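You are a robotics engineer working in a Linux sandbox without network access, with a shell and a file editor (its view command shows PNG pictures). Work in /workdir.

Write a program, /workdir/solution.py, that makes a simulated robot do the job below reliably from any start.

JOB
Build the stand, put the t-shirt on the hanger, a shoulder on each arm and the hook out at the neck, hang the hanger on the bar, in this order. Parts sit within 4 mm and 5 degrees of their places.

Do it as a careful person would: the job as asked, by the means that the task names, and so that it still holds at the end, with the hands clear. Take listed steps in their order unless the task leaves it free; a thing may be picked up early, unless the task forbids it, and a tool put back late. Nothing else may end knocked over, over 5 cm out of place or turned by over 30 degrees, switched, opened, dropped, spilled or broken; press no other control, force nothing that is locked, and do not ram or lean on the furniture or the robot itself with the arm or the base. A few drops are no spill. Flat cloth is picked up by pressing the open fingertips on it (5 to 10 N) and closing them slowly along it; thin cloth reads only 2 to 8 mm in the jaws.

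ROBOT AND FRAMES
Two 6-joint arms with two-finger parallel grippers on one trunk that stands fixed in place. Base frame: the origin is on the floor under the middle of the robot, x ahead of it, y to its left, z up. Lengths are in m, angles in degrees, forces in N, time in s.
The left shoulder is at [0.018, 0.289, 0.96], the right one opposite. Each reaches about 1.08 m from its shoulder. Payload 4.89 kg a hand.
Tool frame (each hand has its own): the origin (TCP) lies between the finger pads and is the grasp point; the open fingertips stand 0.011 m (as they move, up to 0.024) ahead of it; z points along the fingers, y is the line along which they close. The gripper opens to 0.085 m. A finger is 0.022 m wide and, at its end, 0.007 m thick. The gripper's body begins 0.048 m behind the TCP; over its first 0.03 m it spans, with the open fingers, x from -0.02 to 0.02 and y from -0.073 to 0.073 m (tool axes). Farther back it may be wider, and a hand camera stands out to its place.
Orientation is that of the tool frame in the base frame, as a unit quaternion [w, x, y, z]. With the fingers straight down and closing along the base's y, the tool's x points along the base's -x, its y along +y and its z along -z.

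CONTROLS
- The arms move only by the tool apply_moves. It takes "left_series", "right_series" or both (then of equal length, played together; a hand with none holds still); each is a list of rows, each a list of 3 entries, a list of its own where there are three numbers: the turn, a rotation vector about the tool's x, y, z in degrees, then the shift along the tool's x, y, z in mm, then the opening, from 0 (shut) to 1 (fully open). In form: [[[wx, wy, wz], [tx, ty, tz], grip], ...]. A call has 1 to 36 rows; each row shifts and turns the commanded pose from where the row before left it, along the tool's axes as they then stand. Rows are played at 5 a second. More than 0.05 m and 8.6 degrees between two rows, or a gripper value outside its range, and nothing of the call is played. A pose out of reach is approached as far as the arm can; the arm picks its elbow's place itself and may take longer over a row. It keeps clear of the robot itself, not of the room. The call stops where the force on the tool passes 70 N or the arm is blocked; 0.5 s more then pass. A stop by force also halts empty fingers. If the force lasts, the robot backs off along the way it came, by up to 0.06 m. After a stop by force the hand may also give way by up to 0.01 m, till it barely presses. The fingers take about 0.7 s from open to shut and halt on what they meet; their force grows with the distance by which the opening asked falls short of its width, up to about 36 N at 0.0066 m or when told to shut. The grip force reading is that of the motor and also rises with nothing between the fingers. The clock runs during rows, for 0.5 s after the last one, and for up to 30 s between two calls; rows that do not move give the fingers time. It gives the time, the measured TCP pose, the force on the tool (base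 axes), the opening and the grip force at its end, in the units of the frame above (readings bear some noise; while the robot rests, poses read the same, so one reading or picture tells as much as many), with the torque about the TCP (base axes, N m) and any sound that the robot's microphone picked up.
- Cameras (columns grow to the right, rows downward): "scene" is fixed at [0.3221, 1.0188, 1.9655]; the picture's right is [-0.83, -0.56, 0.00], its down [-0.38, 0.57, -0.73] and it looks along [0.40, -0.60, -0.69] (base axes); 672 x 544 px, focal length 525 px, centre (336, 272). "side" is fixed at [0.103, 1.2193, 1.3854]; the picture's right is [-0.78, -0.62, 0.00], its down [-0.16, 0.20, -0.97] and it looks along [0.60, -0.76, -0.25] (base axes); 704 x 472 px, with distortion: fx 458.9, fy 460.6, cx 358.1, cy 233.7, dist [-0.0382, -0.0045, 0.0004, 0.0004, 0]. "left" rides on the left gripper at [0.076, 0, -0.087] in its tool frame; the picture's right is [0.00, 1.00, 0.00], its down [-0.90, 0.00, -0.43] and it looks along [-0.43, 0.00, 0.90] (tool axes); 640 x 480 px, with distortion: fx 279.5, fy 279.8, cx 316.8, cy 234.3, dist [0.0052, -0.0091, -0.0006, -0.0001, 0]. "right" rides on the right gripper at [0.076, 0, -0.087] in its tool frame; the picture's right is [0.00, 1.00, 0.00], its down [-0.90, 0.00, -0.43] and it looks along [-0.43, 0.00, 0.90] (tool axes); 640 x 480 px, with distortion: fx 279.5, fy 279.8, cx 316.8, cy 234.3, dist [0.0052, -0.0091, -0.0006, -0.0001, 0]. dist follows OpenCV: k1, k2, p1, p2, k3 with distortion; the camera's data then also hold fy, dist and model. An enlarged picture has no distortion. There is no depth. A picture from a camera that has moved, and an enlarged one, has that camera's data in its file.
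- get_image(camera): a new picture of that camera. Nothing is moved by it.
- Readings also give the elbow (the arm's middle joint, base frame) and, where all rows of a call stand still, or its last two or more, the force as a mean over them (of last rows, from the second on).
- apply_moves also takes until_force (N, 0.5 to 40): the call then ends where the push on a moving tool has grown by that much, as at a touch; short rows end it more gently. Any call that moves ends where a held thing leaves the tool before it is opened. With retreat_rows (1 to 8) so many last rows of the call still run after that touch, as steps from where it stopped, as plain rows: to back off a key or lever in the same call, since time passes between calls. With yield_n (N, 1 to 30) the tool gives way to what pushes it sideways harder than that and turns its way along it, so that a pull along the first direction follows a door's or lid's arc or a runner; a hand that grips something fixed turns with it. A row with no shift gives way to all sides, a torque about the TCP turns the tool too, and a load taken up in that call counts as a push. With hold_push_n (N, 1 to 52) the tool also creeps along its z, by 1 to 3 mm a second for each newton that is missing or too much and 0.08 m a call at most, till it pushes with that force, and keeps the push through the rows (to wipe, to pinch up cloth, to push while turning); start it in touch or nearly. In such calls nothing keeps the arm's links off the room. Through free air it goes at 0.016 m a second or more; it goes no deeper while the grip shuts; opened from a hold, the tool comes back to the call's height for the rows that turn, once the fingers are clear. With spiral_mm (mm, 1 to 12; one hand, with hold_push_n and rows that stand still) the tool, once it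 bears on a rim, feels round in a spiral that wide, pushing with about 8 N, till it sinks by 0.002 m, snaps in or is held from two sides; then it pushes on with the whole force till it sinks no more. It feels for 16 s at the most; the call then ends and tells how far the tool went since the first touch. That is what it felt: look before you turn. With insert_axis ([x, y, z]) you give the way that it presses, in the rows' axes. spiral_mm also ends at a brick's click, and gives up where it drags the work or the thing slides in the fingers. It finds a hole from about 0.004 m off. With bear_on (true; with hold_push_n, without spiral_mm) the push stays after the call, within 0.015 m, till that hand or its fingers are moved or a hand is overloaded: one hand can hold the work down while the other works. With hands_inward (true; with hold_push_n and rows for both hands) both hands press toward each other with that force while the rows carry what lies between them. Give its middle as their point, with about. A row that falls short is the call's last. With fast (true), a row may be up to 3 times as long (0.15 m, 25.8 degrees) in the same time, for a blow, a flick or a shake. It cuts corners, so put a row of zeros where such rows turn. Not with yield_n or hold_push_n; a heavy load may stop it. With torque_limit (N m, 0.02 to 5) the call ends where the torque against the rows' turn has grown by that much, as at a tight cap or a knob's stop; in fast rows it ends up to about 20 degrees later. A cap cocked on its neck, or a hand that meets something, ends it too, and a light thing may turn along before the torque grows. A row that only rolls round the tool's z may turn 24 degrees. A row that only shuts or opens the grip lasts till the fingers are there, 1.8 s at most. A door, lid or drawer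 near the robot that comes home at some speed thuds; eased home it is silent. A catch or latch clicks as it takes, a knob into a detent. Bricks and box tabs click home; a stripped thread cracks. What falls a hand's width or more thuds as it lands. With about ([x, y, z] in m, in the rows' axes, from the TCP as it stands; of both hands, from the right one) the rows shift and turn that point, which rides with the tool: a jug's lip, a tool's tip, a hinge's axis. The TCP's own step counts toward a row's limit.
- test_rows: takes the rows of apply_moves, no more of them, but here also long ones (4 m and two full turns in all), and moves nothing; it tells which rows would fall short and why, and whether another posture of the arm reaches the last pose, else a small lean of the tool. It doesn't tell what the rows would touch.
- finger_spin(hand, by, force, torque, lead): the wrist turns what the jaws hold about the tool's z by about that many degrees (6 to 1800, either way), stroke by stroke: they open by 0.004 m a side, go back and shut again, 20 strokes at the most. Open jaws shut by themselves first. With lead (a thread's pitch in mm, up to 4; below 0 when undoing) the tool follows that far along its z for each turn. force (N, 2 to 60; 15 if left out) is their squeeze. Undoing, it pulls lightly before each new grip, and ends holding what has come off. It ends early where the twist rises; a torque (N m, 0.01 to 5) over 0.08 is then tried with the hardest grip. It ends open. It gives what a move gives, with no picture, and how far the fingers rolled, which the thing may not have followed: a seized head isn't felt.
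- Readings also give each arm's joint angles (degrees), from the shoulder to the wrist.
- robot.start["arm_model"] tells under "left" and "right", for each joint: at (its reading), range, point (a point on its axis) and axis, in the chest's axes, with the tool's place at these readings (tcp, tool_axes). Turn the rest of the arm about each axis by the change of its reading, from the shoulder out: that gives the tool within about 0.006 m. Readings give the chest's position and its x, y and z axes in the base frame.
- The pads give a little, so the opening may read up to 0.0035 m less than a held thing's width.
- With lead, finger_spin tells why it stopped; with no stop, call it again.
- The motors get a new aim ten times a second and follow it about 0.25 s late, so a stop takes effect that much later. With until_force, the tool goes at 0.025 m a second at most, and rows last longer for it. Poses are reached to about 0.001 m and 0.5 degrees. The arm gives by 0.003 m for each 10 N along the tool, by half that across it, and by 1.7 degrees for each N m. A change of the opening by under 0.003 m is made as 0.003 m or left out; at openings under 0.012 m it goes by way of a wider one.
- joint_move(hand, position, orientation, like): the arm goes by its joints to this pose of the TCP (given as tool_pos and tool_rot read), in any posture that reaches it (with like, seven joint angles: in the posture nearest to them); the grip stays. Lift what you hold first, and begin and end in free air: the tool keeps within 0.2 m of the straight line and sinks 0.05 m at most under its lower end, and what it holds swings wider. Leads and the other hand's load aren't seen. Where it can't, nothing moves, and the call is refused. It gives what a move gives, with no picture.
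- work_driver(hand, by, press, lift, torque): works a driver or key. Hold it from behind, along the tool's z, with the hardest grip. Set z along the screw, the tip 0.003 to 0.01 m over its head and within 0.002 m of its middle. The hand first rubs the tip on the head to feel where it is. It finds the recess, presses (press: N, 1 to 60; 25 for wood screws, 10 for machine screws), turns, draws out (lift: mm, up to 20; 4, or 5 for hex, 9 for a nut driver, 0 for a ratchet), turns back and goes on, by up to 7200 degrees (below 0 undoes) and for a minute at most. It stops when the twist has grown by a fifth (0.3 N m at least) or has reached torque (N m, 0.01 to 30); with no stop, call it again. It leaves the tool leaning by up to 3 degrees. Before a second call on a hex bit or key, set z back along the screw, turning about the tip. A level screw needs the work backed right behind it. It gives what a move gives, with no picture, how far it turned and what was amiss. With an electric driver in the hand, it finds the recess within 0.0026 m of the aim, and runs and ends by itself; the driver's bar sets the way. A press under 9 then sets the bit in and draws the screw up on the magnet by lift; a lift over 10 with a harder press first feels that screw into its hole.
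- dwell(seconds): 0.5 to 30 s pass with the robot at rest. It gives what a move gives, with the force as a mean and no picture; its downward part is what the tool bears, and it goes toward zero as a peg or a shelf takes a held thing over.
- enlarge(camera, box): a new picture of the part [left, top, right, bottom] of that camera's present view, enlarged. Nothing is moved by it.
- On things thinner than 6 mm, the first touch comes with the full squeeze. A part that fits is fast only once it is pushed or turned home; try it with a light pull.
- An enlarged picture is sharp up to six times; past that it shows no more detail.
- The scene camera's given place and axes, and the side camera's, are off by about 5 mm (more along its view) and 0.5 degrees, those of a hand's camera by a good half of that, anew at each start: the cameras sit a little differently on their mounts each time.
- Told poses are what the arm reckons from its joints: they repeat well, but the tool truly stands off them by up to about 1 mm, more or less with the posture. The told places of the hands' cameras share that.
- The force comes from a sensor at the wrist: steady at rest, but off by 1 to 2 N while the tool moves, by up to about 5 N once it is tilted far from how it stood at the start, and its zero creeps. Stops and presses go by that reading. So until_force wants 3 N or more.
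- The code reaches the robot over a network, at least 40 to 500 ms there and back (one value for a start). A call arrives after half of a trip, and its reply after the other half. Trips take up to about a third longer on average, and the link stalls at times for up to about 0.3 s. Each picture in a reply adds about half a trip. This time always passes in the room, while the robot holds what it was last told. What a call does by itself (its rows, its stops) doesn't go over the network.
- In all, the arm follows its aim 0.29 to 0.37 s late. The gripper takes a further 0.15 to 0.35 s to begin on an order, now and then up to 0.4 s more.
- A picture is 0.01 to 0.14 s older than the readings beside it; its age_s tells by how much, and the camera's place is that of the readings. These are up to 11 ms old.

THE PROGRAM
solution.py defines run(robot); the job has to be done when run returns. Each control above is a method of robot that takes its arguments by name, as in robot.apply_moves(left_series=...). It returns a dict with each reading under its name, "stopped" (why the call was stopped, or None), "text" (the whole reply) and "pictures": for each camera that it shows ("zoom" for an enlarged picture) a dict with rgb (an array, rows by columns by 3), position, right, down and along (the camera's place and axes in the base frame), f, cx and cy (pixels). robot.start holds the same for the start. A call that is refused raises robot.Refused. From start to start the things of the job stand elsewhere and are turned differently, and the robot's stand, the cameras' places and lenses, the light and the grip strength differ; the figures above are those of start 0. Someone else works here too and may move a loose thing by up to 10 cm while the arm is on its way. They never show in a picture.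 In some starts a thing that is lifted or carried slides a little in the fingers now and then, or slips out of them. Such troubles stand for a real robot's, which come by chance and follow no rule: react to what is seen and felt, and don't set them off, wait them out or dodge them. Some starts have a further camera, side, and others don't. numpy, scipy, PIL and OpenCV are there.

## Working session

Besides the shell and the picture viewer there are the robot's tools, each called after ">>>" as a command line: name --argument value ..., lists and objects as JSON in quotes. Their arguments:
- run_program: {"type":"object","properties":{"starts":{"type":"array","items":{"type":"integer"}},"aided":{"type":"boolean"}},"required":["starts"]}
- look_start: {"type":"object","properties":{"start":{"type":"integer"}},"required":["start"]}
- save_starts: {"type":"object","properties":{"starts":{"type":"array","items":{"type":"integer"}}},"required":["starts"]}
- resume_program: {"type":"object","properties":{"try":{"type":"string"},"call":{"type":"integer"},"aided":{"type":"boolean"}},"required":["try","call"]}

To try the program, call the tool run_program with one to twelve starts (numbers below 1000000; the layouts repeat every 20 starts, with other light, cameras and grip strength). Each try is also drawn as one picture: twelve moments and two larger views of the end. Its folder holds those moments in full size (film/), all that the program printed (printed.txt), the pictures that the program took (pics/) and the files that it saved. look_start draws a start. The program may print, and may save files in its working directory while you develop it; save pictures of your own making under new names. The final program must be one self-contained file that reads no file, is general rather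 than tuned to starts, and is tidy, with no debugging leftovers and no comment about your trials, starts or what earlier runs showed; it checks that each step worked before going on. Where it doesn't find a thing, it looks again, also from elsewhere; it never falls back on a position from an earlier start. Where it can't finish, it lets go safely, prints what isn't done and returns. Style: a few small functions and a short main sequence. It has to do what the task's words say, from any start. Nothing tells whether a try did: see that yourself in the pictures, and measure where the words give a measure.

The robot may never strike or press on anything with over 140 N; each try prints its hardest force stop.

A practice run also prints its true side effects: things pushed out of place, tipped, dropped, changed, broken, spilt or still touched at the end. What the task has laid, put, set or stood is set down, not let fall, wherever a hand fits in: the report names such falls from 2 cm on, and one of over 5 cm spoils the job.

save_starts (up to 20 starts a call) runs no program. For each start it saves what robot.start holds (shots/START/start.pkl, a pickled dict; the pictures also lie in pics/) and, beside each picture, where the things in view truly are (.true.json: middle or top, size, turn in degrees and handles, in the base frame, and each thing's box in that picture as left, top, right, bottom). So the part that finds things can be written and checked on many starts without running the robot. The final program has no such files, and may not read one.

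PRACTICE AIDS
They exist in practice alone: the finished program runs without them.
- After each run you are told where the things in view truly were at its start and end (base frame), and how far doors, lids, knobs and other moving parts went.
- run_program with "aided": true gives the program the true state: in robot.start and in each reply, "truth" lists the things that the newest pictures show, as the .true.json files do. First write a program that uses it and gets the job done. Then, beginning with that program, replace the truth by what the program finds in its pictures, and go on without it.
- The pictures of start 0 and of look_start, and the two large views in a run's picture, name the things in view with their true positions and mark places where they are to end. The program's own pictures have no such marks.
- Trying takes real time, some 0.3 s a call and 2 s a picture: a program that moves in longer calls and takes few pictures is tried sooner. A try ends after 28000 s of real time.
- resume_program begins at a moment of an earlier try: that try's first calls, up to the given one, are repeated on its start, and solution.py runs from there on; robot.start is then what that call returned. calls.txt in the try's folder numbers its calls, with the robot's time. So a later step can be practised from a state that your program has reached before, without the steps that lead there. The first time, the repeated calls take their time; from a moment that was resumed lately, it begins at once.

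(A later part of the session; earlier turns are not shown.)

```bash
cd /workdir; cat src/i_stand.py
```

```text
# ---------------------------------------------------------------- building the stand

class Joint:
    """Where a part goes on a post: the heights of the mouth that it enters and of its seat, and the mouth's shape."""

    def __init__(self, kind, mouth, seat, shape):
        self.kind, self.mouth, self.seat, self.shape = kind, mouth, seat, shape


TUBE_END = [rod(-0.04, 0, 0.008)]
JOINTS = [Joint('tube', SOCKET_TOP, 0.732, [rod(0, 0.0001, 0.00845), rod(-0.03, 0, 0.0143)]),
          Joint('joiner', 1.067, 1.032, TUBE_END),
          Joint('tube', 1.108, 1.073, [rod(0, 0.0001, 0.00845), rod(-0.04, 0, 0.0125)]),
          Joint('hook', 1.408, 1.108, TUBE_END),
          Joint('head', 1.408, 1.372, TUBE_END)]
BAR_JOINT = Joint('bar', 1.444, 1.415, [rod(-0.029, 0, 0.004), rod(-0.05, -0.029, 0.0125)])
KNOB_JOINT = Joint('knob', 1.444, 1.431, [rod(-0.013, 0, 0.004), rod(-0.029, -0.013, 0.0135), rod(-0.013, -0.029, 0.0135)])
HOVER, BAR_HEIGHT = 0.035, 1.424
GIVE = 0.0005  # how far a level hand gives for each N
BAR_GIVE = 0.008  # how far the bar's far eye gives in the grip for each N m
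SPRING_BACK = 0.015  # how far the posts bend at the top before their joints give
PECKS = [0 * X] + [0.002 * heading(a) for a in (0, 180, 60, 240, 120, 300)]


def on_post(rig, hand, height):
    return np.r_[rig.sockets[hand][:2], height]


def seatings(rig, hand, joint, G):
    """(ease, pose at the mouth) of the ways in which a hand can seat a part that it holds by grip G."""
    room = Room(rig, hand, gap=0.045, load=NOTHING, beside=NOTHING, without=[hand, 'bar'])
    mouth = on_post(rig, hand, joint.mouth)
    if joint.kind in ROUND:
        yaws = [outward(hand, mouth) - SIDE[hand] * yaw for yaw in (0, -12, 12, -25, 25, -40, 40)]
    else:
        yaws = [yaw_of(rig.sockets[hand] - rig.sockets[OTHER[hand]])]
    for yaw in yaws:
        P = frame(mouth - (0.2 * heading(yaw) if joint is BAR_JOINT else 0), turn(Z, yaw))
        if (ease := room.ease(shifted(P @ G, 0.025 * Z), shifted(P @ G, (joint.seat - joint.mouth) * Z))) > 0:
            yield ease, P


def easiest(ways):
    """The first of (ease, ...) tuples with room to spare, else the easiest; (0,) if there is none."""
    return choose(iter_chain(ways, [(0.0,)]), lambda way: way[0] + 1e-9, '')


def passing(rig, giver, server, joint, G):
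    """The easiest meeting that gives the server a grip for the joint. The server itself passes only the bar, to take it anew."""
    if giver == server:
        wanted = top_grips('bar') if joint is BAR_JOINT else []
    else:
        wanted = (G2 for G2 in side_grips(joint.kind, server) if easiest(seatings(rig, server, joint, G2))[0] > 0.3)
    return easiest(meetings(rig, giver, joint.kind, G, wanted))


def plans(rig, joint, server):
    """(ease, hand, part, part pose, grip) of the ways to get a part into the server's hand."""
    for hand in (server, OTHER[server]):
        onward = {}
        for part in sorted((p for p in rig.loose if p.kind == joint.kind), key=lambda p: -p.middle[1] * (1 if p.kind == 'tube' else SIDE[hand])):
            for ease, P, G in pickups(rig, part, hand):
                key = G.round(3).tobytes()
                if key not in onward:
                    onward[key] = (easiest(seatings(rig, hand, joint, G)) if hand == server else passing(rig, hand, server, joint, G))[0]
                yield min(ease, onward[key] + 0.01 * ease), hand, part, P, G


def fetch(rig, joint, server):
    """Picks up a part for the joint, after a fresh look at it; returns the hand that has it. One that lies badly is moved first."""
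    seen, last = [], []
    for attempt in range(11):
        ease, *plan = easiest(plans(rig, joint, server))
        unseen = [part for part in rig.loose if part.kind == joint.kind and part not in seen]
        if not ease and not unseen:
            pics = survey(rig, attempt)
            if attempt > 1 and joint.kind in FIGURES:
                rig.loose += distinct([part for pic in pics for part in hemmed_in(rig, ground_of(pic), joint.kind)[:1]], 0.06)
            continue
        hand, part = plan[:2] if ease else (HANDS[int(unseen[0].middle[1] < 0)], unseen[0])
        park(rig, OTHER[hand])
        if not ease or part not in last or np.linalg.norm(part.middle - looked) > 0.025:
            looked, last = part.middle, inspect(rig, hand, part)
            seen += last
        elif pick(rig, *plan) and part.score != ROUGH:
            return hand
        else:
            set_down(rig, hand)
    raise Failed(f'no {joint.kind} is to be had')


def bring(rig, joint, server):
    """Gets a part into the server's hand, held so that it can be seated; returns its pose at the mouth."""
    for _ in range(5):
        hand = next((h for h in HANDS if holds(rig, h)), None) or fetch(rig, joint, server)
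        G = np.linalg.inv(rig.held[hand].pose)
        ease, *poses = easiest(seatings(rig, hand, joint, G))
        if hand == server and ease:
            return poses[0]
        ease, *poses = passing(rig, hand, server, joint, G)
        if ease:
            hand_over(rig, hand, *poses)
        else:
            set_down(rig, hand)
    raise Failed(f'the {server} hand gets no good hold of the {joint.kind}')


def views_of(rig, hand, point, count):
    """Pictures of a point from different sides: by this hand's camera if it shows the point, and by the other hand's."""
    other, own = OTHER[hand], camera_at(rig, hand, rig.pose(hand))
    pics = [zoom_on(rig, hand, point, 0.15)] if in_view(own, point - 0.025 * Z) and in_view(own, point + 0.025 * Z) else []

    def likeness(way):
        return max([0.62] + [tool(point, *way)[:3, 2] @ unit(point - pic['position']) for pic in pics])

    while len(pics) < count:
        leans = (82, 102) if rig.held[hand].kind in ('head', 'knob') else (65, 80, 102, 52)  # from above, a finger hides these two
        ways = sorted(product(varied(rig, 60, 70, 50, 40, 30, 20, 10) * SIDE[hand], leans), key=likeness)
        views = [(distance, *way, SIDE[other] * roll, off)
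                 for way in ways if likeness(way) < 0.9 for distance, roll, off in product((0.3, 0.4), (0, 45, 90), (25, 12))]
        pics.append(look_at(rig, other, point, 0.19, views))
    return pics


def compare(rig, hand, post, joint, end, views=2):
    """The poses of a post's mouth and of the held part's end above it. Both come from the same pictures, whose errors cancel."""
    mouth, lean = on_post(rig, post, joint.mouth), 0.015 + 0.045 * (joint.mouth - SOCKET_TOP)
    pics = views_of(rig, hand, (mouth + end[:3, 3]) / 2, views)
    dome = SOLIDS['knob'][-1:] if joint is KNOB_JOINT else []
    return (locate(pics, frame(mouth), joint.shape, [lean, lean, 0.004], f'top of the {post} post')[:3, 3],
            locate(pics, end, ENDS[joint.kind], [0.03 if joint is BAR_JOINT else 0.014, 0.014, 0.012], joint.kind, dome))


def forward(T):
    return heading(yaw_of(T[:3, 2]))


@contextmanager
def hovering(rig, hand, P):
    """Brings the held part from the front to just above the pose P, and draws the hand back afterwards."""
    T = shifted(P, HOVER * Z) @ np.linalg.inv(rig.held[hand].pose)
    park(rig, OTHER[hand])
    travel(rig, hand, shifted(T, -0.07 * forward(T)))
    try:
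        if not holds(rig, hand) or rig.go(hand, T, step=0.02):
            raise Failed('the part slipped')
        yield
    finally:
        rig.go(hand, shifted(rig.pose(hand), -0.07 * forward(T)), step=0.025)


def feel_in(place, depth=0.01, force=4, enough=0.62):
    """Pecks round a mouth till the part goes in. `place` moves it by an offset from there and returns its height."""
    for spot in PECKS:
        place(spot + 0.004 * Z, step=0.01)
        if place(spot - depth * Z, step=0.0012, options=dict(until_force=force)) < -enough * depth:
            return spot
        place(spot + 0.004 * Z, step=0.01)
    place(HOVER * Z, step=0.01)
    raise Failed('the part does not go in')


def placer(rig, hand, P):
    G = np.linalg.inv(rig.held[hand].pose)

    def place(offset, **how):
        rig.go(hand, shifted(P, offset) @ G, **how)
        return (rig.pose(hand) @ np.linalg.inv(G))[2, 3] - P[2, 3]

    return place


def slide_home(rig, hand, place, way):
    """Lowers a part along `way` till it bears on its seat, and opens the jaws."""
    for force in (6, 14):
        place(way + 0.006 * Z, step=0.004, options=dict(until_force=force))
        above = place(way - 0.012 * Z, step=0.0012, options=dict(until_force=force)) - way[2]
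        if above < 0.005 or not holds(rig, hand):
            break
    if holds(rig, hand) and not -0.01 < above < 0.02:
        place(HOVER * Z, step=0.01)
        raise Failed(f'the {rig.held[hand].kind} finds no seat')
    let_go(rig, hand)


def press_from_above(rig, hand, top):
    """Presses on a knob with the side of the shut fingers, harder each time, till it snaps home."""
    T, snaps = tool(top + 0.011 * Z, yaw_of(rig.pose(hand)[:3, 2]), 90), rig.snaps
    rig.go(hand, shifted(T, 0.015 * Z - 0.07 * T[:3, 2]), rest=2, grips={hand: 0})
    rig.go(hand, shifted(T, 0.015 * Z))
    for force in (40, 55):
        down = shifted(T, -(0.005 + force * GIVE) * Z)
        rig.go(hand, [down] * 4 + [shifted(T, 0.015 * Z)], step=0.003)
        if rig.snaps > snaps:
            break
    rig.go(hand, [shifted(T, 0.02 * Z), shifted(T, 0.02 * Z - 0.07 * T[:3, 2])], step=0.02)


def enter(rig, hand, joint, P):
    """Lines the hovering part up with its mouth and starts it there; returns its pose at the mouth."""
    for look in range(5):
        mouth, end = compare(rig, hand, hand, joint, held_pose(rig, hand))
        rig.held[hand] = Part(joint.kind, np.linalg.inv(rig.pose(hand)) @ end)
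        P = frame(mouth, P[:3, :3])
        place = placer(rig, hand, P)
        place(HOVER * Z, step=0.02)
        if np.linalg.norm((mouth - end[:3, 3])[:2]) < 0.007 and end[2, 2] > np.cos(np.radians(2 + look / 2)):
            park(rig, OTHER[hand])
            spot = feel_in(place, 0.006 if joint is KNOB_JOINT else 0.01, 9 if joint.mouth == SOCKET_TOP else 4)
            if not holds(rig, hand):
                raise Failed(f'the {joint.kind} slipped')
            return shifted(P, spot)
    raise Failed(f'the {joint.kind} does not line up')


def mount(rig, hand, joint):
    """Puts one part on a post."""
    P = bring(rig, joint, hand)
    with hovering(rig, hand, P):
        P = enter(rig, hand, joint, P)
        if joint.mouth == SOCKET_TOP:
            rig.sockets[hand] = np.r_[P[:2, 3], SOCKET_TOP]
        way = on_post(rig, hand, P[2, 3] + joint.seat - joint.mouth) - P[:3, 3]
        slide_home(rig, hand, placer(rig, hand, P), way)
        if joint.kind == 'hook':
            rig.fixed[hand, 'hook'] = Part('hook', shifted(P, way)).balls()
    raise_post(rig, hand, max(rig.fixed[hand][-1, 2], joint.seat + max(b[2] for _, b, _ in SOLIDS[joint.kind])))


def beside_pin(rig, hand):
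    """Whether the post's head is seen to stand off from under the held knob."""
    spot = np.r_[held_pose(rig, hand)[:2, 3], BAR_JOINT.seat]
    shape = [rod(0.012, 0, 0.0135), rod(-0.025, 0, 0.0125)]
    with suppress(Failed):
        head = locate([zoom_on(rig, hand, spot, 0.12)], frame(spot), shape, [0.025, 0.025, 0.002], f'head of the {hand} post')
        return np.linalg.norm((head[:3, 3] - spot)[:2]) > 0.008
    return False


def mount_knob(rig, hand):
    P, snaps = bring(rig, KNOB_JOINT, hand), rig.snaps
    with hovering(rig, hand, P):
        upright = (P - enter(rig, hand, KNOB_JOINT, P))[:3, 3] * [1, 1, 0]
        if np.linalg.norm(upright) > 0.004:
            rig.go(hand, shifted(rig.pose(hand), upright), step=0.003, options=dict(until_force=5))
        rig.go(hand, shifted(rig.pose(hand), -0.04 * Z), step=0.0012, options=dict(until_force=30))
        if rig.snaps == snaps and beside_pin(rig, hand):
            rig.go(hand, shifted(rig.pose(hand), 0.045 * Z), step=0.01)
            raise Failed('the knob went past its pin')
        let_go(rig, hand, 0.015 * Z)
    if rig.snaps == snaps:
        press_from_above(rig, hand, P[:3, 3] + 0.018 * Z)
    if rig.snaps == snaps:
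        print(f'the {hand} knob did not click')
    raise_post(rig, hand, KNOB_JOINT.seat + 0.031)


def bar_between(left, right, up=Z):
    """The pose of the bar whose eyes are in line with two points, with the left eye's foot on the first."""
    along = unit(left - right)
    across = unit(np.cross(up, along))
    return frame(left - 0.2 * along, np.column_stack([along, across, np.cross(along, across)]))


def measure_bar(rig):
    """Finds where along it the left hand holds the bar, and how its eyes are rolled."""
    travel(rig, 'left', frame(MEETING_PLACE + 0.15 * Z, turn(Z, 90)) @ np.linalg.inv(rig.held['left'].pose))
    eye = rig.held['left'].pose @ frame([0.2, 0, 0.008])
    eye = rig.pose('left') @ shifted(eye, -eye[1, 3] * Y)
    pic = zoom_on(rig, 'left', eye[:3, 3], 0.11)
    shape, (along, across, _) = [rod(z, -z, 0.0135) for z in (0.008, -0.008)], eye[:3, :3].T
    for play, rolls in ((0.018, (0, 30, -30, -60, -90, -120)), (0.002, (0,))):
        fits = (edge_fit(pic, eye @ frame(0 * X, turn(X, roll)), shape, [play * along, 0.006 * across], [16 * along]) for roll in rolls)
        _, eye = choose(fits, lambda fit: fit[0], 'the bar is not seen in the hand')
    rig.held['left'] = Part('bar', np.linalg.inv(rig.pose('left')) @ eye @ frame([-0.2, 0, -0.008]))


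def far_eye_placer(rig, near, far):
    """As `placer`, for the bar's right eye over the pin `far`, while its left eye rides on the other pin at `near`."""
    G, free = np.linalg.inv(rig.held['left'].pose), rig.torque('left')

    def place(offset, **how):
        left, right = near + min(offset[2] + 0.01, 0) * Z, far + offset
        rig.go('left', bar_between(right + 0.4 * unit(left - right), right) @ G, swing=0.3, **how)
        borne = (free - rig.torque('left')) @ unit(np.cross(left - right, Z))
        return placed(rig.pose('left') @ np.linalg.inv(G), -0.2 * X)[2] - far[2] + max(borne, 0) * BAR_GIVE

    return place


def mount_bar(rig):
    """Puts the bar's left eye on its pin, then the right one, and lowers the bar."""
    P = bring(rig, BAR_JOINT, 'left')
    measure_bar(rig)
    if not any(seatings(rig, 'left', BAR_JOINT, np.linalg.inv(rig.held['left'].pose))):
        raise Failed('the bar is rolled too far in the hand')
    with hovering(rig, 'left', P @ frame(0.004 * Z, turn(Y, 1.2))):
        bar = held_pose(rig, 'left')
        near, left = compare(rig, 'left', 'left', BAR_JOINT, bar @ frame(0.2 * X), 1)
        far, right = compare(rig, 'left', 'right', BAR_JOINT, bar @ frame(-0.2 * X))
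        bar = bar_between(left[:3, 3], right[:3, 3], bar[:3, 2] + right[:3, 2])
        far += placed(bar, -0.2 * X) - right[:3, 3]
        rig.held['left'] = Part('bar', np.linalg.inv(rig.pose('left')) @ bar)
        place = placer(rig, 'left', bar_between(near, far + 0.016 * Z))
        place(HOVER * Z, step=0.02, swing=1.5)
        near = near + feel_in(place) - 0.01 * Z
        try:
            lower = far_eye_placer(rig, near, far)
            slide_home(rig, 'left', lower, feel_in(lower, 0.007, enough=0.3) + (BAR_JOINT.seat - BAR_JOINT.mouth) * Z)
        except Failed:
            place(HOVER * Z, step=0.01, swing=1.5)
            raise
    rig.fixed['bar'] = chain(*(on_post(rig, h, BAR_HEIGHT) for h in HANDS), 0.02)


def steer(rig, hand, room, grips, poses):
    """Takes a mounted part at the first pose, by one of the grips, and leads it slowly through the others."""
    G = choose(grips, lambda G: room.ease(*(P @ G for P in poses)), f'the part is out of the {hand} hand\'s reach')
    travel(rig, hand, poses[0] @ G @ frame(-0.07 * Z), 0.5)
    rig.go(hand, poses[0] @ G, step=0.02)
    rig.jaws(hand, 0, 1)
    rig.go(hand, [P @ G for P in poses[1:]], step=0.0025, swing=2, rest=8)


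def aim_hook(rig, hand):
    """Looks at a side hook from above and turns it on its post till it points outward. Tells whether it had to."""
    P = frame(on_post(rig, hand, JOINTS[3].seat + 0.001), turn(Z, yaw_of(rig.sockets[hand] - rig.sockets[OTHER[hand]])))
    views = [(distance, yaw * SIDE[hand], lean, 0, 20)
             for lean, distance, yaw in product((35, 45, 55), (0.26, 0.34), varied(rig, -15, -30, 0, 15, -45))]
    pic = look_at(rig, hand, placed(P, 0.025 * X), 0.15, views)
    score, seen = edge_fit(pic, P @ frame(0 * X, turn(Y, 6)), SOLIDS['hook'] + ENDS['hook'][:1], [0.016 * X, 0.014 * Y], [40 * Z])
    off = wrap(yaw_of(seen[:3, 0]) - yaw_of(P[:3, 0]))
    if score < 0.4:
        raise Failed(f'the {hand} hook is not seen where it should be')
    if turned := abs(off) > 2.2:
        room, grips = Room(rig, hand, gap=0.04, without=[hand, (hand, 'hook')]), [shifted(G, -0.002 * Z) for G in side_grips('hook', hand)]
        steer(rig, hand, room, grips, [frame(seen[:3, 3], P[:3, :3] @ turn(Z, yaw)) for yaw in (off, 0)])
        back_off(rig, hand)
    return turned


def rail(rig):
    """The pose that the bar's middle has on upright posts, with y along the bar."""
    left, right = (on_post(rig, hand, BAR_HEIGHT) for hand in HANDS)
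    return frame((left + right) / 2, turn(Z, yaw_of(left - right) - 90))


def measure_rail(rig):
    """The bar's pose, and how far it stands ahead of the sockets, if that is enough to matter."""
    B = rail(rig)
    views = [(distance, yaw, lean, 0, 25) for distance, lean, yaw in product((0.2, 0.26, 0.35), (140, 130, 120), varied(rig, -35, -45, -25, -55))]
    pic = look_at(rig, 'left', placed(B, 0.09 * Y), 0.28, views)
    score, B = edge_fit(pic, B, [rod(y * Y, (y + 0.035) * Y, 0.008) for y in np.linspace(-0.04, 0.135, 6)], [0.05 * B[:3, 0]], [6 * Z])
    if score < 0.2:
        raise Failed('the bar is not seen where it should be')
    lean = (np.linalg.inv(rail(rig)) @ B)[0, 3]
    return B, lean if abs(lean) > 0.0035 else 0


def hold_upright(rig, B, lean):
    """The posts have play in their joints: takes the bar in the left hand and draws it over the sockets. Returns its pose there."""
    poses = [B @ frame(-x * X) for x in (0, lean + np.sign(lean) * SPRING_BACK, lean)]
    grips = [grip([0, 0.11, 0.0005], yaw, 90, 90) for yaw in (-20, -30, -10)]
    steer(rig, 'left', Room(rig, 'left', gap=0.045, without=['left', 'bar']), grips, poses)
    return poses[-1]


def straighten(rig):
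    """Sets leaning posts upright. Tells whether it had to."""
    B, lean = measure_rail(rig)
    if lean:
        hold_upright(rig, B, lean)
        back_off(rig, 'left')
    return bool(lean)


def true_up(rig):
    """Goes over the hooks and the posts till all of them are found right."""
    for _ in range(9):
        doubt = False
        for step, *args in ((aim_hook, 'right'), (aim_hook, 'left'), (straighten,)):
            try:
                doubt |= step(rig, *args)
            except Failed as trouble:
                print(trouble)
                doubt = True
        if not doubt:
            break
    for hand in HANDS:
        park(rig, hand)
    if doubt:
        raise Failed('the posts or the hooks are not true')


def persist(rig, step, *args):
    """Tries a step up to six times. After a failure it looks over the table anew; a part in hand is taken anew only after three."""
    def once(rig, attempt):
        in_hand = [hand for hand in HANDS if holds(rig, hand)]
        if attempt and (not in_hand or attempt == 2):
            survey(rig, attempt)
        if in_hand and attempt == 3:
            set_down(rig, in_hand[0])
        step(rig, *args)

    retry(rig, once, 6)


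def build_stand(rig):
    for hand in HANDS:
        calibrate(rig, hand)
    retry(rig, survey, 3)
    for joint, hand in product(JOINTS, HANDS):
        persist(rig, mount, hand, joint)
    persist(rig, mount_bar)
    for hand in HANDS:
        persist(rig, mount_knob, hand)
    with suppress(Failed):
        true_up(rig)
```

```bash
cd /workdir; head -60 runs/040_start354/log.txt | cut -c1-260; ls runs/040_start354 | head -50; cat exp/dev.py exp/as3.py exp/full1.py
```

```text
[03:26:42 t=1.7] cal -2.6,-1.9,4.6 #1:80
[03:26:45 t=3.5] cal -4.9,-0.9,7.2 #2:83
[03:28:00 t=53.8] pick left tube 0.97 err unseen gap 0.0156 
[03:28:28 t=69.2]   mouth [0.9,-2.2,-0.1] end [-0.4,-2.0,-0.2] 0.2deg #3:88 92 91 92 86 84 86 85
[03:28:46 t=81.9]   pecks -10.0 
[03:29:01 t=90.4] == left tube unseen home z 0.7327 F [-5.2 -0.6  0.8]
[03:29:25 t=109.0] pick right tube 0.96 err unseen gap 0.0153 
[03:29:50 t=122.5]   mouth [-3.6,0.3,2.6] end [-4.2,-1.0,2.7] 1.7deg #11:90 82 94 91 71 85 76 87
[03:30:10 t=133.8]   pecks -10.0 
[03:30:30 t=146.0] !! the tube finds no seat; trying again 
[03:30:55 t=158.1] !! the top of the right post is not seen where it should be; trying again #19:20 42 24 49
[03:31:47 t=186.6]   mouth [13.7,-30.6,0.0] end [-11.3,-6.8,-2.6] 4.6deg #23:81 40 78 58 64 88 59 90
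[03:32:00 t=194.7]   mouth [10.2,-24.4,2.0] end [-2.8,2.5,1.2] 4.3deg #31:82 36 80 53 77 88 77 92
[03:32:14 t=201.7]   mouth [11.6,-28.5,0.7] end [-0.2,0.4,-0.4] 0.6deg #39:82 37 82 63 77 88 77 89
[03:32:32 t=213.2]   pecks -10.5 
[03:32:48 t=223.6] == right tube unseen home z 0.7229 F [1.1 3.3 3.2]
[03:33:09 t=240.3] pick left joiner 0.93 err unseen gap 0.0249 #47:93
[03:33:28 t=249.6]   mouth [23.0,0.4,5.5] end [-0.1,-0.1,-0.4] 0.1deg #48:63 62 75 73 97 93 97 95
[03:33:37 t=253.3]   mouth [23.3,0.3,5.1] end [0.0,0.4,0.2] 0.2deg #56:75 72 86 83 93 95 93 95
[03:33:56 t=265.1]   pecks -9.4 
[03:34:20 t=278.3] == left joiner unseen home z 1.0359 F [-3.9  1.4  2.1]
[03:34:58 t=320.0] pick right joiner 0.92 err unseen gap 0.0228 
[03:35:18 t=337.2] !! the top of the right post is not seen where it should be; trying again #64:58 22 64 28
[03:35:37 t=353.5] !! the top of the right post is not seen where it should be; trying again #68:58 22 63 28
[03:36:14 t=384.8] !! the top of the right post is not seen where it should be; trying again #72:60 22 67 27
[03:36:44 t=417.1] pick right joiner 0.93 err unseen gap 0.0231 
[03:37:02 t=433.2] !! the top of the right post is not seen where it should be; trying again #76:63 24 66 27
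[03:37:20 t=449.6] !! the top of the right post is not seen where it should be; trying again #80:58 22 66 27
[03:37:39 t=466.6] !! the top of the right post is not seen where it should be; not done: build the stand, put the shirt on the hanger, hang the hanger on the bar, set the loaded stand true #84:57 22 66 27
[03:38:04 t=493.9] state  
calls.txt
film
film.png
fit001.pkl
fit002.pkl
fit003.pkl
fit004.pkl
fit005.pkl
fit006.pkl
fit007.pkl
fit008.pkl
fit009.pkl
fit010.pkl
fit011.pkl
fit012.pkl
fit013.pkl
fit014.pkl
fit015.pkl
fit016.pkl
fit017.pkl
fit018.pkl
fit019.pkl
fit020.pkl
fit021.pkl
fit022.pkl
fit023.pkl
fit024.pkl
fit025.pkl
fit026.pkl
fit027.pkl
fit028.pkl
fit029.pkl
fit030.pkl
fit031.pkl
fit032.pkl
fit033.pkl
fit034.pkl
fit035.pkl
fit036.pkl
fit037.pkl
fit038.pkl
fit039.pkl
fit040.pkl
fit041.pkl
fit042.pkl
fit043.pkl
fit044.pkl
fit045.pkl
fit046.pkl
fit047.pkl


import time, json
np.set_printoptions(precision=4, suppress=True, linewidth=200)
def truth(rig,name): return [t for t in rig.now.get('truth',[]) if t['name']==name]
def note(rig,m):
    with open('log.txt','a') as f: f.write(f"[{time.strftime('%H:%M:%S')} t={rig.now['clock']}] {m}\n")
def keep(rig,name,pic):
    cv2.imwrite(name+'.png',np.ascontiguousarray(pic['rgb'][...,::-1]))
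    d={k:(np.asarray(v).tolist() if not isinstance(v,str) else v) for k,v in pic.items() if k not in ('rgb','clear')}
    d['tools']=[rig.pose(h).tolist() for h in HANDS]; d['truth']=rig.now.get('truth'); d['gaps']=[rig.gap(h) for h in HANDS]; d['held']=rig.held['left'] and rig.held['left'].pose.tolist()
    json.dump(d,open(name+'.json','w'))
def layout(rig):
    b=[t for t in rig.robot.start['truth'] if t['name']=='rail base'][0]['centre']
    L=[(.857,.092),(.846,-.191),(.882,-.073),(.856,.036),(.903,.053),(.908,-.017),(.947,-.068),(.906,-.087),(.899,-.039),(.915,-.058),(.913,-.038),(.901,-.022),(.888,.003),(.927,-.067),(.897,.083),(.926,-.033),(.915,.01),(.91,-.022),(.916,-.052),(.939,-.061)]
    return int(np.argmin(np.linalg.norm(np.array(L)-b[:2],axis=1)))
EDGE=[.464,.468,.568,.528,.52,.524,.568,.552,.528,.572,.508,.528,.536,.56,.524,.524,.512,.524,.512,.57]
def looking(target, distance, yaw, lean, roll=0, up=0):
    """tool pose whose camera has the target `up` degrees above its axis"""
    T=tool([0,0,0],yaw,lean,roll); a=np.radians(25.5+up)
    T[:3,3]=np.array(target)-T[:3,:3]@(LENS+distance*np.array([-np.sin(a),0,np.cos(a)]))
    return T
NAMES={'joiner':'tube joiner','hook':'side hook','head':'post head','knob':'end knob','tube':'steel tube','bar':'top bar','hanger':'hanger'}
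MID={'joiner':[0,0,.038],'hook':[.025,0,.0115],'head':[0,0,.036],'knob':[0,0,.016],'tube':[0,0,.1675],'bar':[0,0,.008],'hanger':[0,0,-.024]}
import pickle
COUNT=[0]; RIG=[]; FITS=[]
def mm(v,d=0): return ','.join(f'{x:.{d}f}' for x in np.ravel(v)*1000)
def nearest(rig,kind,T):
    c=placed(T,MID[kind]); ts=truth(rig,NAMES[kind])
    if not ts: return 'unseen'
    t=min(ts,key=lambda t:np.linalg.norm(c-t['centre'])); return f"[{mm(c-t['centre'])}] y{t['yaw']:.0f} t{t['tilt']}"
_ef=edge_fit
def edge_fit(pic,T,solids,shifts,turns=(),trust=0.01):
    pics=[pic]; s,R=_ef(pic,T,solids,shifts,turns,trust); rig=RIG[0]; COUNT[0]+=1
    if 'DRY' not in globals(): pickle.dump(dict(pics=[{**{k:v for k,v in p.items() if k not in('rgb','clear')},'png':cv2.imencode('.jpg',p['rgb'],[1,96])[1]} for p in pics],T=T,solids=solids,shifts=shifts,turns=turns,R=R,score=s,truth=rig.now.get('truth'),
            tools=[rig.pose(h) for h in HANDS],held={h:p and (p.kind,p.pose) for h,p in rig.held.items()}),open(f'fit{COUNT[0]:03d}.pkl','wb'))
    FITS.append((f'#{COUNT[0]}:' if not FITS else '')+f'{s*100:.0f}')
    if solids[0] is SOLIDS['hook'][0] and len(turns): note(rig,f"  hook yaw {yaw_of(R[:3,0]):.1f} want {yaw_of(T[:3,0]):.1f} {nearest(rig,'hook',R)}")
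    return s,R
_note=note
def note(rig,m): _note(rig,m+' '+' '.join(FITS)); FITS.clear()
_cp=compare
def compare(rig,hand,post,joint,end,views=2):
    m,e=_cp(rig,hand,post,joint,end,views); note(rig,f'  mouth [{mm(m-on_post(rig,post,joint.mouth),1)}] end [{mm((e-end)[:3,3],1)}] {angle_between(e,end):.1f}deg'); return m,e
_in=inspect
def inspect(rig,hand,part):
    r=_in(rig,hand,part)
    if not any(np.linalg.norm(p.middle-part.middle)<0.025 for p in r):
        note(rig,f'  not at its place: {part.kind} {nearest(rig,part.kind,part.pose)} found {len(r)}'); keep(rig,f"miss{rig.now['clock']:.0f}",zoom_on(rig,hand,part.middle,0.9 if part.kind in LONG else 0.18))
    return r
_pk=pick
def pick(rig,hand,part,P,G):
    m=f'pick {hand} {part.kind} {part.score:.2f} err {nearest(rig,part.kind,part.pose)}'
    try: return _pk(rig,hand,part,P,G)
    finally: note(rig,m+f' gap {rig.gap(hand)}')
_fi=feel_in
def feel_in(place,depth=0.01,force=4,**kw):
    rig=RIG[0]; hs=[]; t0=rig.torque('left')
    def pl(o,**how):
        h=place(o,**how)
        if 'options' in how: hs.append(h)
        return h
    try: return _fi(pl,depth,force,**kw)
    finally: note(rig,f"  pecks {mm(hs,1)}"+(f" dT {rig.torque('left')-t0}" if depth==0.007 else ''))
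_lg=let_go
def let_go(rig,hand,away=None):
    if rig.held[hand] and (away is None or rig.held[hand].kind=='knob'): FITS.append(f"home z {held_pose(rig,hand)[2,3]:.4f} F {rig.force(hand)}")
    _lg(rig,hand,away)
_mo=mount
def mount(rig,hand,joint):
    _mo(rig,hand,joint)
    if 'truth' in rig.now: rig.picture('scene')
    note(rig,f'== {hand} {joint.kind} '+nearest(rig,joint.kind,frame(on_post(rig,hand,joint.seat),turn(Z,90*SIDE[hand]))))
_ca=calibrate
def calibrate(rig,hand): _ca(rig,hand); note(rig,f"cal {mm(rig.mounts[hand],1)}")
_tr=travel
def travel(rig,hand,goal,opening=None,rest=0):
    try: _tr(rig,hand,goal,opening,rest)
    except Failed:
        note(rig,f"travel {hand} to {goal[:3,3]} {joints_for(hand,goal)} at {rig.joints(hand)}: {rig.now.get('text','')[:300]!r}"); raise
def print(*a): note(RIG[0],'!! '+' '.join(map(str,a)))
_Rig=Rig
class Rig(_Rig):
    def __init__(s,robot): _Rig.__init__(s,robot); RIG[:]=[s]
    def call(s,name,**a):
        r=_Rig.call(s,name,**a)
        if r.get('stopped') and 'until_force' not in a or 'heard' in r.get('text',''): note(s,f"   stop {str(r.get('stopped'))[:110]} {[l for l in r['text'].splitlines() if 'heard' in l]}")
        return r
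T0=time.time(); CAP=135*60
class Late(Exception): pass
def shirt(rig): return (truth(rig,'t-shirt') or [None])[0]
def tell(rig,m):
    s=shirt(rig); h=truth(rig,'hanger'); extra=''; T=rig.pose('right'); hand='left' if rig.held['left'] else 'right'
    if rig.held[hand]:
        H=held_pose(rig,hand); R=H[:3,:3]
        extra=f" tcp [{mm((T[:3,3]-H[:3,3])@R)}] FL {rig.force('left')@R}"
        if h: extra+=f" hanger [{mm((h[0]['centre']-placed(H,MID['hanger']))@R)}] tilt {h[0]['tilt']} dyaw {wrap(h[0]['yaw']-yaw_of(-R[:,0])):.0f}"
        if s: extra+=f" neckH [{mm((s['neck']-H[:3,3])@R)}] sl {[mm((c-H[:3,3])@R) for c in np.array(s['own_corners'][2:])]}"
    note(rig,f"{m} gaps {rig.gap('left')} {rig.gap('right')} neckR [{s and mm((s['neck']-T[:3,3])@T[:3,:3])}]{extra}")
def snap(rig,name,*cams):
    if 'DRY' in globals(): return print(f'<{name} {rig.now["clock"]:.0f}>',end=' ')
    for c in cams:
        far='side' if 'side' in rig.robot.start['pictures'] else 'scene'
        keep(rig,f"{rig.now['clock']:04.0f}_{name}_{c}",zoom_on(rig,far,rig.pose('right')[:3,3]+[0.03,0.05,-0.15],0.8) if c=='far' else rig.picture(c))
    tell(rig,name)
def after(name,*cams):
    f=globals()[name]
    def g(rig,*a,**k):
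        if time.time()-T0>CAP: raise Late
        r=f(rig,*a,**k)
        if isinstance(r,(bool,np.bool_)): FITS.append(f'-> {r}')
        snap(rig,name,*cams); return r
    globals()[name]=g
for name,*cams in (('build_stand','scene'),('hoist_sleeve',),('pinch_collar','right'),('lay_down','right'),('fetch_hanger',),('square_grip',),('stretch','right','far'),('free_tip',),('thread','far'),
                   ('lift_shirt','far'),('pass_hanger',),('centre_shirt','far'),('put_sleeve_down','far'),('put_hanger_back','far'),('steer',),('true_up','scene'),('hang_up','scene')): after(name,*cams)
_bs=build_stand
def state(rig): note(rig,'state '+' '.join(f"{t['name'].split()[-1]}[{mm(t['centre'])}]y{t.get('yaw',0):.0f}t{t.get('tilt')}" for t in rig.now.get('truth',[]) if t['centre'][2]>1.1 or t['name']=='rail base'))
def build_stand(rig): _bs(rig); state(rig)
_le=lead
def lead(rig,stances,**how):
    r=_le(rig,stances,**how); note(rig,f"  lead {r}/{len(stances)} tension {tension(rig):.1f} gap {rig.gap('right')}"); return r
_si=sleeve_in
def sleeve_in(pics,near):
    rig=RIG[0]; s=shirt(rig)
    for k,q in enumerate(pics): keep(rig,f"{rig.now['clock']:04.0f}_heap{k}",q)
    tip=_si(pics,near); note(rig,f"sleeve {tip} err [{s and mm(tip-s['corners'][0])}]"); return tip
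_li=lip_in; SEEN=[]
def lip_in(pic,spots):
    rig=RIG[0]; keep(rig,f"{rig.now['clock']:04.0f}_neck",pic); s=_li(pic,spots); SEEN.append(s)
    if shirt(rig): N=np.array(shirt(rig)['neck'])-NECK_LEVEL; FITS.append(f'({yaw_of(N):.0f},{np.linalg.norm(N[:2])*1000:.0f},{N[2]*1000:.0f})')
    return s
_fn=find_neck
def find_neck(rig):
    SEEN.clear(); m=_fn(rig); err=''
    if m is not None:
        err=f"az {yaw_of(m-NECK_LEVEL):.0f}"
        if shirt(rig): N=np.array(shirt(rig)['neck']); err+=f" err [{mm((m-N)@turn(Z,yaw_of(N-NECK_LEVEL)+122))}]"
    note(rig,f"neck {err or 'none'} {np.array(SEEN)[:,np.sum(SEEN,0).argmax()].round(2)}"); return m
def changed(name,hand):
    f=globals()[name]
    def g(rig):
        a=rig.held[hand].pose; f(rig); D=np.linalg.inv(a)@rig.held[hand].pose
        tell(rig,f"{name} [{mm(D[:3,3],1)}] {np.degrees(Rotation.from_matrix(D[:3,:3]).as_rotvec()).round(1)}")
    globals()[name]=g
changed('measure_hook','right'); changed('measure_hanger','left')
_no=neck_offset
def neck_offset(pic,H):
    rig=RIG[0]; keep(rig,f"{rig.now['clock']:04.0f}_z",dict(pic,H=H)); s=shirt(rig)
    r=_no(pic,H); note(rig,f"off {r:.3f} true {s and round((s['neck']-H[:3,3])@H[:3,0],3)} edge {sleeve_edge(pic,H):.3f}"); return r
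_mr=measure_rail
def measure_rail(rig):
    B,lean=_mr(rig); D=np.linalg.inv(rail(rig))@B; t=truth(rig,'top bar')
    note(rig,f"rail off {mm(D[0,3],1)} yaw {yaw_of(D[:3,0]):.1f} "+(f"true [{mm((t[0]['centre']-rail(rig)[:3,3])@rail(rig)[:3,:3],1)}] {wrap(t[0]['yaw']-yaw_of(rail(rig)[:3,1]),180):.1f}" if t else '')); return B,lean
_run=run
def run(robot):
    np.set_printoptions(precision=2)
    try: _run(robot)
    except Late: note(RIG[0],'!! LATE')
    state(RIG[0])
```

```bash
cd /workdir; cat src/g_find.py; cat dev/lib.py
```

```text
# ---------------------------------------------------------------- finding things

SOCKET_TOP, RACK_HEIGHT, HANGER_HEIGHT = 0.782, 0.746, 0.7425
LONG = ('tube', 'bar')
BASE_FIGURE = [((-0.2, 0), (0.2, 0), 0.036), ((-0.2, -0.11), (-0.2, 0.11), 0.036), ((0.2, -0.11), (0.2, 0.11), 0.036)]
RING = 0.011 * spokes(Z, 8)[:, :2]
# The colour, the number of the resting pose and the strokes by which a lying part is known from above.
FIGURES = {'joiner': ('black', 1, [((0.012, 0), (0.064, 0), 0.023)]),
           'head': ('white', 1, [((0.011, 0), (0.032, 0), 0.022), ((0.04, 0), (0.068, 0), 0.007)]),
           'knob': ('pink', 0, [((0.01, 0), (0.02, 0), 0.021)]),
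           'hook': ('pink', 0, [((0.013, 0), (0.058, 0), 0.006)] + [(a, b, 0.004) for a, b in zip(RING, np.roll(RING, 1, 0))])}
ROUGH = 0.0  # the score of a part whose pose is no more than a guess
PAD_EDGE = np.array([(-10.5, 42.6, -25), (-10.5, 42.6, 9.5), (10.5, 42.6, 9.5), (10.5, 50, 9.5), (10.5, 50, -28), (10.5, 42.6, -28)]) / 1000
OPEN_PADS = [rod(a, b, 0) for line in (PAD_EDGE, PAD_EDGE * [1, -1, 1]) for a, b in zip(line, line[1:])]


def look_at(rig, hand, target, size, views):
    """Goes to the first of the views (arguments of `sighting`) that is reached and unobstructed; takes a picture."""
    room = Room(rig, hand, gap=None if rig.held[hand] else SPAN)
    blockers = np.vstack([room.arm, room.things])

    def rate(T):
        if slack(q := joints_for(hand, T)) < 0:
            return 0
        eye = placed(T, LENS)
        sight = chain(eye, target + 0.06 * unit(eye - target), 0.003)
        return min(room.ease(T), room.clearances(q)[1:3].min() / 0.05, distances(sight, blockers).min() / 0.01)

    T = choose((sighting(target, *view) for view in views), rate, f'the {hand} camera has no view of {target.round(2)}')
    travel(rig, hand, T, None if rig.held[hand] else 1)
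    return zoom_on(rig, hand, target, size)


def varied(rig, *yaws):
    """Headings that differ a little each time, so that a second look is not the same as the first."""
    return np.array(yaws) + rig.random.uniform(-5, 5)


def from_above(hand, target, distance):
    return [(distance, outward(hand, target) + yaw, lean, 0, off)
            for lean, off in ((0, 5), (12, 5), (25, 10), (38, 10), (50, 15)) for yaw in (0, 30, -30, 60, -60)]


def overview(rig, shift):
    pics = []
    park(rig, 'right')
    for hand in HANDS:
        for y in (0.12, 0.42) * (not rig.held[hand]):
            travel(rig, hand, tool(np.array([0.66, SIDE[hand] * y, 1.1]) + shift), 1)
            pics.append(rig.picture(hand))
        park(rig, hand)
    return pics


def is_eye(part, others):
    """Whether what looks like a joiner is one of the bar's dark eyes."""
    eyes = [placed(other.pose, x * X) for other in others if other.kind == 'bar' for x in (-0.2, 0.2)]
    return part.kind == 'joiner' and any(np.linalg.norm((part.middle - eye)[:2]) < 0.06 for eye in eyes)


def raise_post(rig, hand, top):
    foot = rig.sockets[hand]
    rig.fixed[hand] = balls = chain([*foot[:2], TABLE], [*foot[:2], top], 0.016)
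    balls[:, 3] += 0.02 * (balls[:, 2] - SOCKET_TOP)


def note_base(rig, view):
    score, T = view.peak(*view.figure('white', BASE_FIGURE, range(20, 162, 2)))
    if score < 0.45:
        raise Failed('the base is not in sight')
    rig.fixed['base'] = carried(T, np.vstack([chain([*a, -0.012], [*b, -0.012], 0.017) for a, b, _ in BASE_FIGURE]))
    for hand in HANDS:
        socket = placed(T, [0.2 * SIDE[hand], 0, SOCKET_TOP - T[2, 3]])
        if hand not in rig.sockets or np.linalg.norm(socket - rig.sockets[hand]) > 0.015:
            rig.sockets[hand] = socket
        raise_post(rig, hand, rig.fixed[hand][-1, 2] if hand in rig.fixed else SOCKET_TOP)


def hangers(view):
    strokes = [((a[0], -a[2] - 0.03), (b[0], -b[2] - 0.03), 0.004) for a, b, _ in SOLIDS['hanger']]
    score, T = view.peak(*view.figure('pink', strokes, range(0, 360, 3)))
    return [Part('hanger', T @ frame(-0.03 * Y, turn(X, 90)), score)] if score > 0.12 else []


def ground_of(pic):
    return TopView([pic], [*pic['position'][:2], 0.735] + 0.1 * X, (0.3, 0.36), 0.0012)


def survey(rig, attempt=0):
    """Looks over the table, from elsewhere at each attempt, and notes what lies where. Returns the pictures."""
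    pics = overview(rig, ([0, 0, 0], [-0.08, -0.1, 0.03], [0.02, 0.1, -0.03])[attempt % 3])
    view = TopView(pics, [0.8, 0, 0.732], (0.45, 0.9), 0.003)
    note_base(rig, view)
    heap = view.point(9 * np.argwhere(ndimage.uniform_filter(view.share['purple'], 21)[::9, ::9] > 0.9)[:, ::-1])
    rig.fixed['shirt'] = np.column_stack([heap, np.full(len(heap), 0.04)])
    rig.sleeve = np.median(heap, 0) + [-0.08, 0.07, 0] if len(heap) else None
    small = [part for pic in pics for part in small_parts(ground_of(pic))]
    long = [part for pic in pics for part in rods(TopView([pic], [*pic['position'][:2], RACK_HEIGHT] + 0.2 * X, (0.45, 0.45), 0.003))]
    long += [Part(part.kind, part.pose, 0.5) for part in rig.loose if part.kind in LONG]
    rig.loose = distinct(long + [part for part in small if not is_eye(part, long)], 0.03)
    rig.loose += hangers(TopView(pics, [0.9, 0, HANGER_HEIGHT], (0.4, 0.9), 0.003))
    behind = max([rig.sockets['right'][0] + 0.13] + [part.balls()[:, 0].max() for part in long])
    rig.fixed['sheet'] = np.vstack([chain([behind + x, -0.8, z], [behind + x, 0, z], 0.06, 17) for x, z in ((0.085, 0.77), (0.13, 0.86), (0.18, 0.95))])
    return pics


def hemmed_in(rig, view, kind):
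    """Seeks a part that lies on or against something else; returns it with its neighbours."""
    colour, rest, strokes = FIGURES[kind]
    known = Room(rig, 'left', without=['shirt'] + [part for part in rig.loose if part.kind == kind]).things
    view.share['unknown'] = view.without(colour, NOTHING if kind == 'joiner' else known + [0, 0, 0, 0.002])
    score, T = view.peak(*view.figure('unknown', strokes, range(0, 360, 6)))
    if score < 0.7 or view.strip('table', T, 0.16, 0.1).mean() < 0.35:
        return [Part(kind, part.pose, ROUGH) for part in small_parts(view, 0.5) if part.kind == kind] if kind == 'hook' else []
    own = carried(T, np.vstack([chain([*a, 0], [*b, 0], width / 2 + 0.003, 20) for a, b, width in strokes]))
    view.share.update({name: view.without(name, own) for name in KINDS})
    return [Part(kind, shifted(T, (TABLE - T[2, 3]) * Z) @ RESTS[kind][rest], ROUGH)] + small_parts(view)


def parts_round(rig, pic, spot, reach):
    found = []
    for part in small_parts(TopView([pic], [*spot[:2], 0.735], (reach, reach), reach / 200)):
        if part.kind == 'joiner' and part.pose[2, 2] > 0.9:
            score, pose = edge_fit(pic, part.pose, [rod(0.0759, 0.076, r) for r in (0.0125, 0.00845)], [0.012 * X, 0.012 * Y])
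            part = Part('joiner', pose, score)
        if part.score > 0.66 and not is_eye(part, rig.loose):
            found.append(part)
    return found


def inspect(rig, hand, part):
    """Looks at a loose part from close by and notes what lies there now; returns the parts of its kind."""
    spot = part.middle
    if part.kind in LONG:
        yaw = wrap(yaw_of(part.pose[:3, 2 if part.kind == 'tube' else 0]), 180)
        views = [(0.36, yaw, lean, roll, 12) for lean in (0, 10, 20, 30) for roll in (90, -90)]
        found = rods(TopView([look_at(rig, hand, spot, 0.9, views)], [*spot[:2], RACK_HEIGHT], (0.33, 0.33), 0.002))
    else:
        across = sorted((wrap(yaw_of(part.pose[:3, 0]) + side - outward(hand, spot)) for side in (90, -90)), key=abs)
        views = [(0.22, outward(hand, spot) + yaw, 35, yaw, 5) for yaw in across if part.kind == 'hook']
        pic = look_at(rig, hand, spot, 0.24, views + from_above(hand, spot, 0.22))
        found = parts_round(rig, pic, spot, 0.1)
        if all(p.kind != part.kind for p in found):
            found = parts_round(rig, rig.picture(hand), spot, 0.18)
        if all(p.kind != part.kind for p in found):
            found = hemmed_in(rig, TopView([pic], [*spot[:2], 0.735], (0.1, 0.1), 0.0005), part.kind) or found
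    rig.loose = found + [p for p in rig.loose if p is not part and
                         all(np.linalg.norm(p.middle - q.middle) > (0.09 if p.kind in LONG and q.kind in LONG else 0.04) for q in found)]
    return [p for p in found if p.kind == part.kind]


def calibrate(rig, hand):
    """Finds how the hand's camera sits on its mount, from where it sees the open fingertips."""
    rig.jaws(hand, 1, 1)
    T = rig.pose(hand)
    _, seen = edge_fit(zoom_on(rig, hand, T[:3, 3], 0.16), T, OPEN_PADS, 0.011 * T[:3, :3].T, trust=0)
    rig.mounts[hand] += (T - seen)[:3, 3] @ T[:3, :3]


def crossing(pics, points):
    """The point nearest to the lines of sight from each picture's camera through its point."""
    across = [np.eye(3) - np.outer(d, d) for d in (unit(p - pic['position']) for pic, p in zip(pics, points))]
    return np.linalg.solve(sum(across), sum(a @ p for a, p in zip(across, points)))


def locate(pics, T, solids, play, name, clues=()):
    """Fits a round thing, within +-play of T, in one or two pictures; returns the pose on which they agree.

    The clues are further edges that tell the thing from look-alikes in the second picture."""
    sights = [unit(T[:3, 3] - pic['position']) for pic in pics]
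    first = edge_fit(pics[0], T, solids, np.diag(play), [5 * sights[0]], 0.12)[1]
    if len(pics) == 1:
        score, found = edge_fit(pics[0], first, solids, [*0.002 * spokes(sights[0], 4)[:2], 0.006 * sights[0]], [2 * sights[0]])
    else:
        ray = first[:3, 3] - pics[0]['position']
        ray /= np.linalg.norm(ray / play)
        T = frame(first[:3, 3] + ray * (ray / play @ ((T - first)[:3, 3] / play)), T[:3, :3])
        second = edge_fit(pics[1], T, [*solids, *clues], [1.2 * ray, 0.003 * unit(np.cross(*sights))], [5 * sights[1]], 0.12)[1]
        T = frame(crossing(pics, [first[:3, 3], second[:3, 3]]), T[:3, :3])
        scores, fine = zip(*(edge_fit(pic, T, solids, 0.004 * spokes(sight, 4)[:2], [5 * sight]) for pic, sight in zip(pics, sights)))
        sideways = np.array([unit(np.cross(sight, T[:3, 2])) for sight in sights])
        leans = np.array([s @ P[:3, 2] for s, P in zip(sideways, fine)])
        doubt = 0.6 if abs(leans).max() < 0.06 else 0.15
        lean = np.linalg.solve(sideways.T @ sideways + doubt * np.eye(3), leans @ sideways)
        score = min(scores)
        found = frame(crossing(pics, [P[:3, 3] for P in fine]), Rotation.from_rotvec(np.cross(T[:3, 2], lean)).as_matrix() @ T[:3, :3])
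    if score < 0.38:
        raise Failed(f'the {name} is not seen where it should be')
    return found
import glob
for f in sorted(glob.glob('/workdir/src/[a-y]_*.py')): exec(compile(open(f).read(),f,'exec'))
import json, pickle, os, sys, time
np.set_printoptions(precision=4,suppress=True,linewidth=180)
def loadpic(path):
    p=json.load(open(path[:-4]+'.json')); p={k:(np.array(v) if isinstance(v,list) else v) for k,v in p.items()}
    p['rgb']=cv2.imread(path)[...,::-1].copy(); return p
def wr(name,im,gamma=1):
    im=np.asarray(im)
    if im.dtype==bool: im=im*255
    if gamma!=1: im=255*(im/255.)**gamma
    im=np.clip(im,0,255).astype(np.uint8)
    cv2.imwrite(name,im[...,::-1] if im.ndim==3 else im)
def ortho(pic,centre,size,z,px=0.0005,yaw=0):
    """top view: image up = +x (rotated by yaw), image left = +y"""
    nx,ny=int(size[0]/px),int(size[1]/px)
    i,j=np.mgrid[:nx,:ny]
    P=np.array([centre[0],centre[1],z])+((nx/2-i)*px)[...,None]*heading(yaw)+((ny/2-j)*px)[...,None]*heading(yaw+90)
    uv=project(pic,P).astype(np.float32)
    return cv2.remap(pic['rgb'],uv[...,0],uv[...,1],cv2.INTER_CUBIC)
def loadrun(path,hand=None):
    p=json.load(open(path[:-4]+'.json')); tr=p.pop('truth'); p={k:(np.array(v) if isinstance(v,list) else v) for k,v in p.items()}
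    p['rgb']=cv2.imread(path)[...,::-1].copy(); p['truth']=tr
    k=int(np.argmin([np.linalg.norm(placed(T,LENS)-p['position']) for T in p['tools']])); p['tool']=p['tools'][k]; p['hand']=HANDS[k]
    p['clear']=clear_of(p,carried(p['tool'],np.vstack([HAND_BALLS[[2,5,6,7]],finger_balls(p.get('gaps',[0.085]*2)[k])]))); return p
def tr(p,name): return [t for t in p['truth'] if t['name']==name]
NAMES={'joiner':'tube joiner','hook':'side hook','head':'post head','knob':'end knob','tube':'steel tube','bar':'top bar'}
def alltruth(pics):
    return list({(t['name'],tuple(t['centre'])):t for p in pics for t in p['truth']}.values())
def overlay(p,T,solids,col=(0,255,0),im=None):
    im=(255*(p['rgb']/255.)**0.7).astype(np.uint8).copy() if im is None else im
    for u in project(p,outline(p['position'],T,solids)[0]): cv2.circle(im,tuple(np.round(u).astype(int)),1,col,-1)
    return im
def sheet(ims,cols,w,name='/tmp/m1.png'):
    ims=[cv2.resize(i,(w,w*3//4),interpolation=cv2.INTER_AREA) for i in ims]; ims+=[ims[0]*0]*(-len(ims)%cols)
    wr(name,np.vstack([np.hstack(ims[k:k+cols]) for k in range(0,len(ims),cols)]))
def loadraw(path,gap=0.085):
    """a picture from a run's pics/ folder"""
    p=loadpic(path); y=p['right']; z=unit(0.903*p['along']-0.43*p['down']); R=np.column_stack([np.cross(y,z),y,z]); p['tool']=frame(p['position']-R@LENS,R)
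    p['clear']=clear_of(p,carried(p['tool'],np.vstack([HAND_BALLS[[2,5,6,7]],finger_balls(gap)]))); return p
def loadfit(run,k):
    d=pickle.load(open(f'/workdir/runs/{run}/fit{k:03d}.pkl','rb')); p=d['pics'][0]; p['rgb']=cv2.imdecode(p['png'],1); p['truth']=d['truth']; return d,p
def piclist(run):
    """(time, path) of the pictures of a run"""
    ts=[float(l.split()[1]) for l in open(f'/workdir/runs/{run}/calls.txt') if l.split()[3] in('get_image','enlarge')]
    fs=sorted((f for f in glob.glob(f'/workdir/runs/{run}/pics/*.png') if not f.split('/')[-1].startswith('000')),key=lambda f:int(f.split('/')[-1].split('_')[0]))
    assert len(ts)==len(fs),(len(ts),len(fs))
    return list(zip(ts,fs))
def picat(run,t): return min(piclist(run),key=lambda x:abs(x[0]-t))[1]
def label(im,s,w=640):
    im=cv2.resize(np.ascontiguousarray(im),(w,w*3//4)); cv2.putText(im,s,(5,25),0,0.8,(0,255,0),2); return im
```

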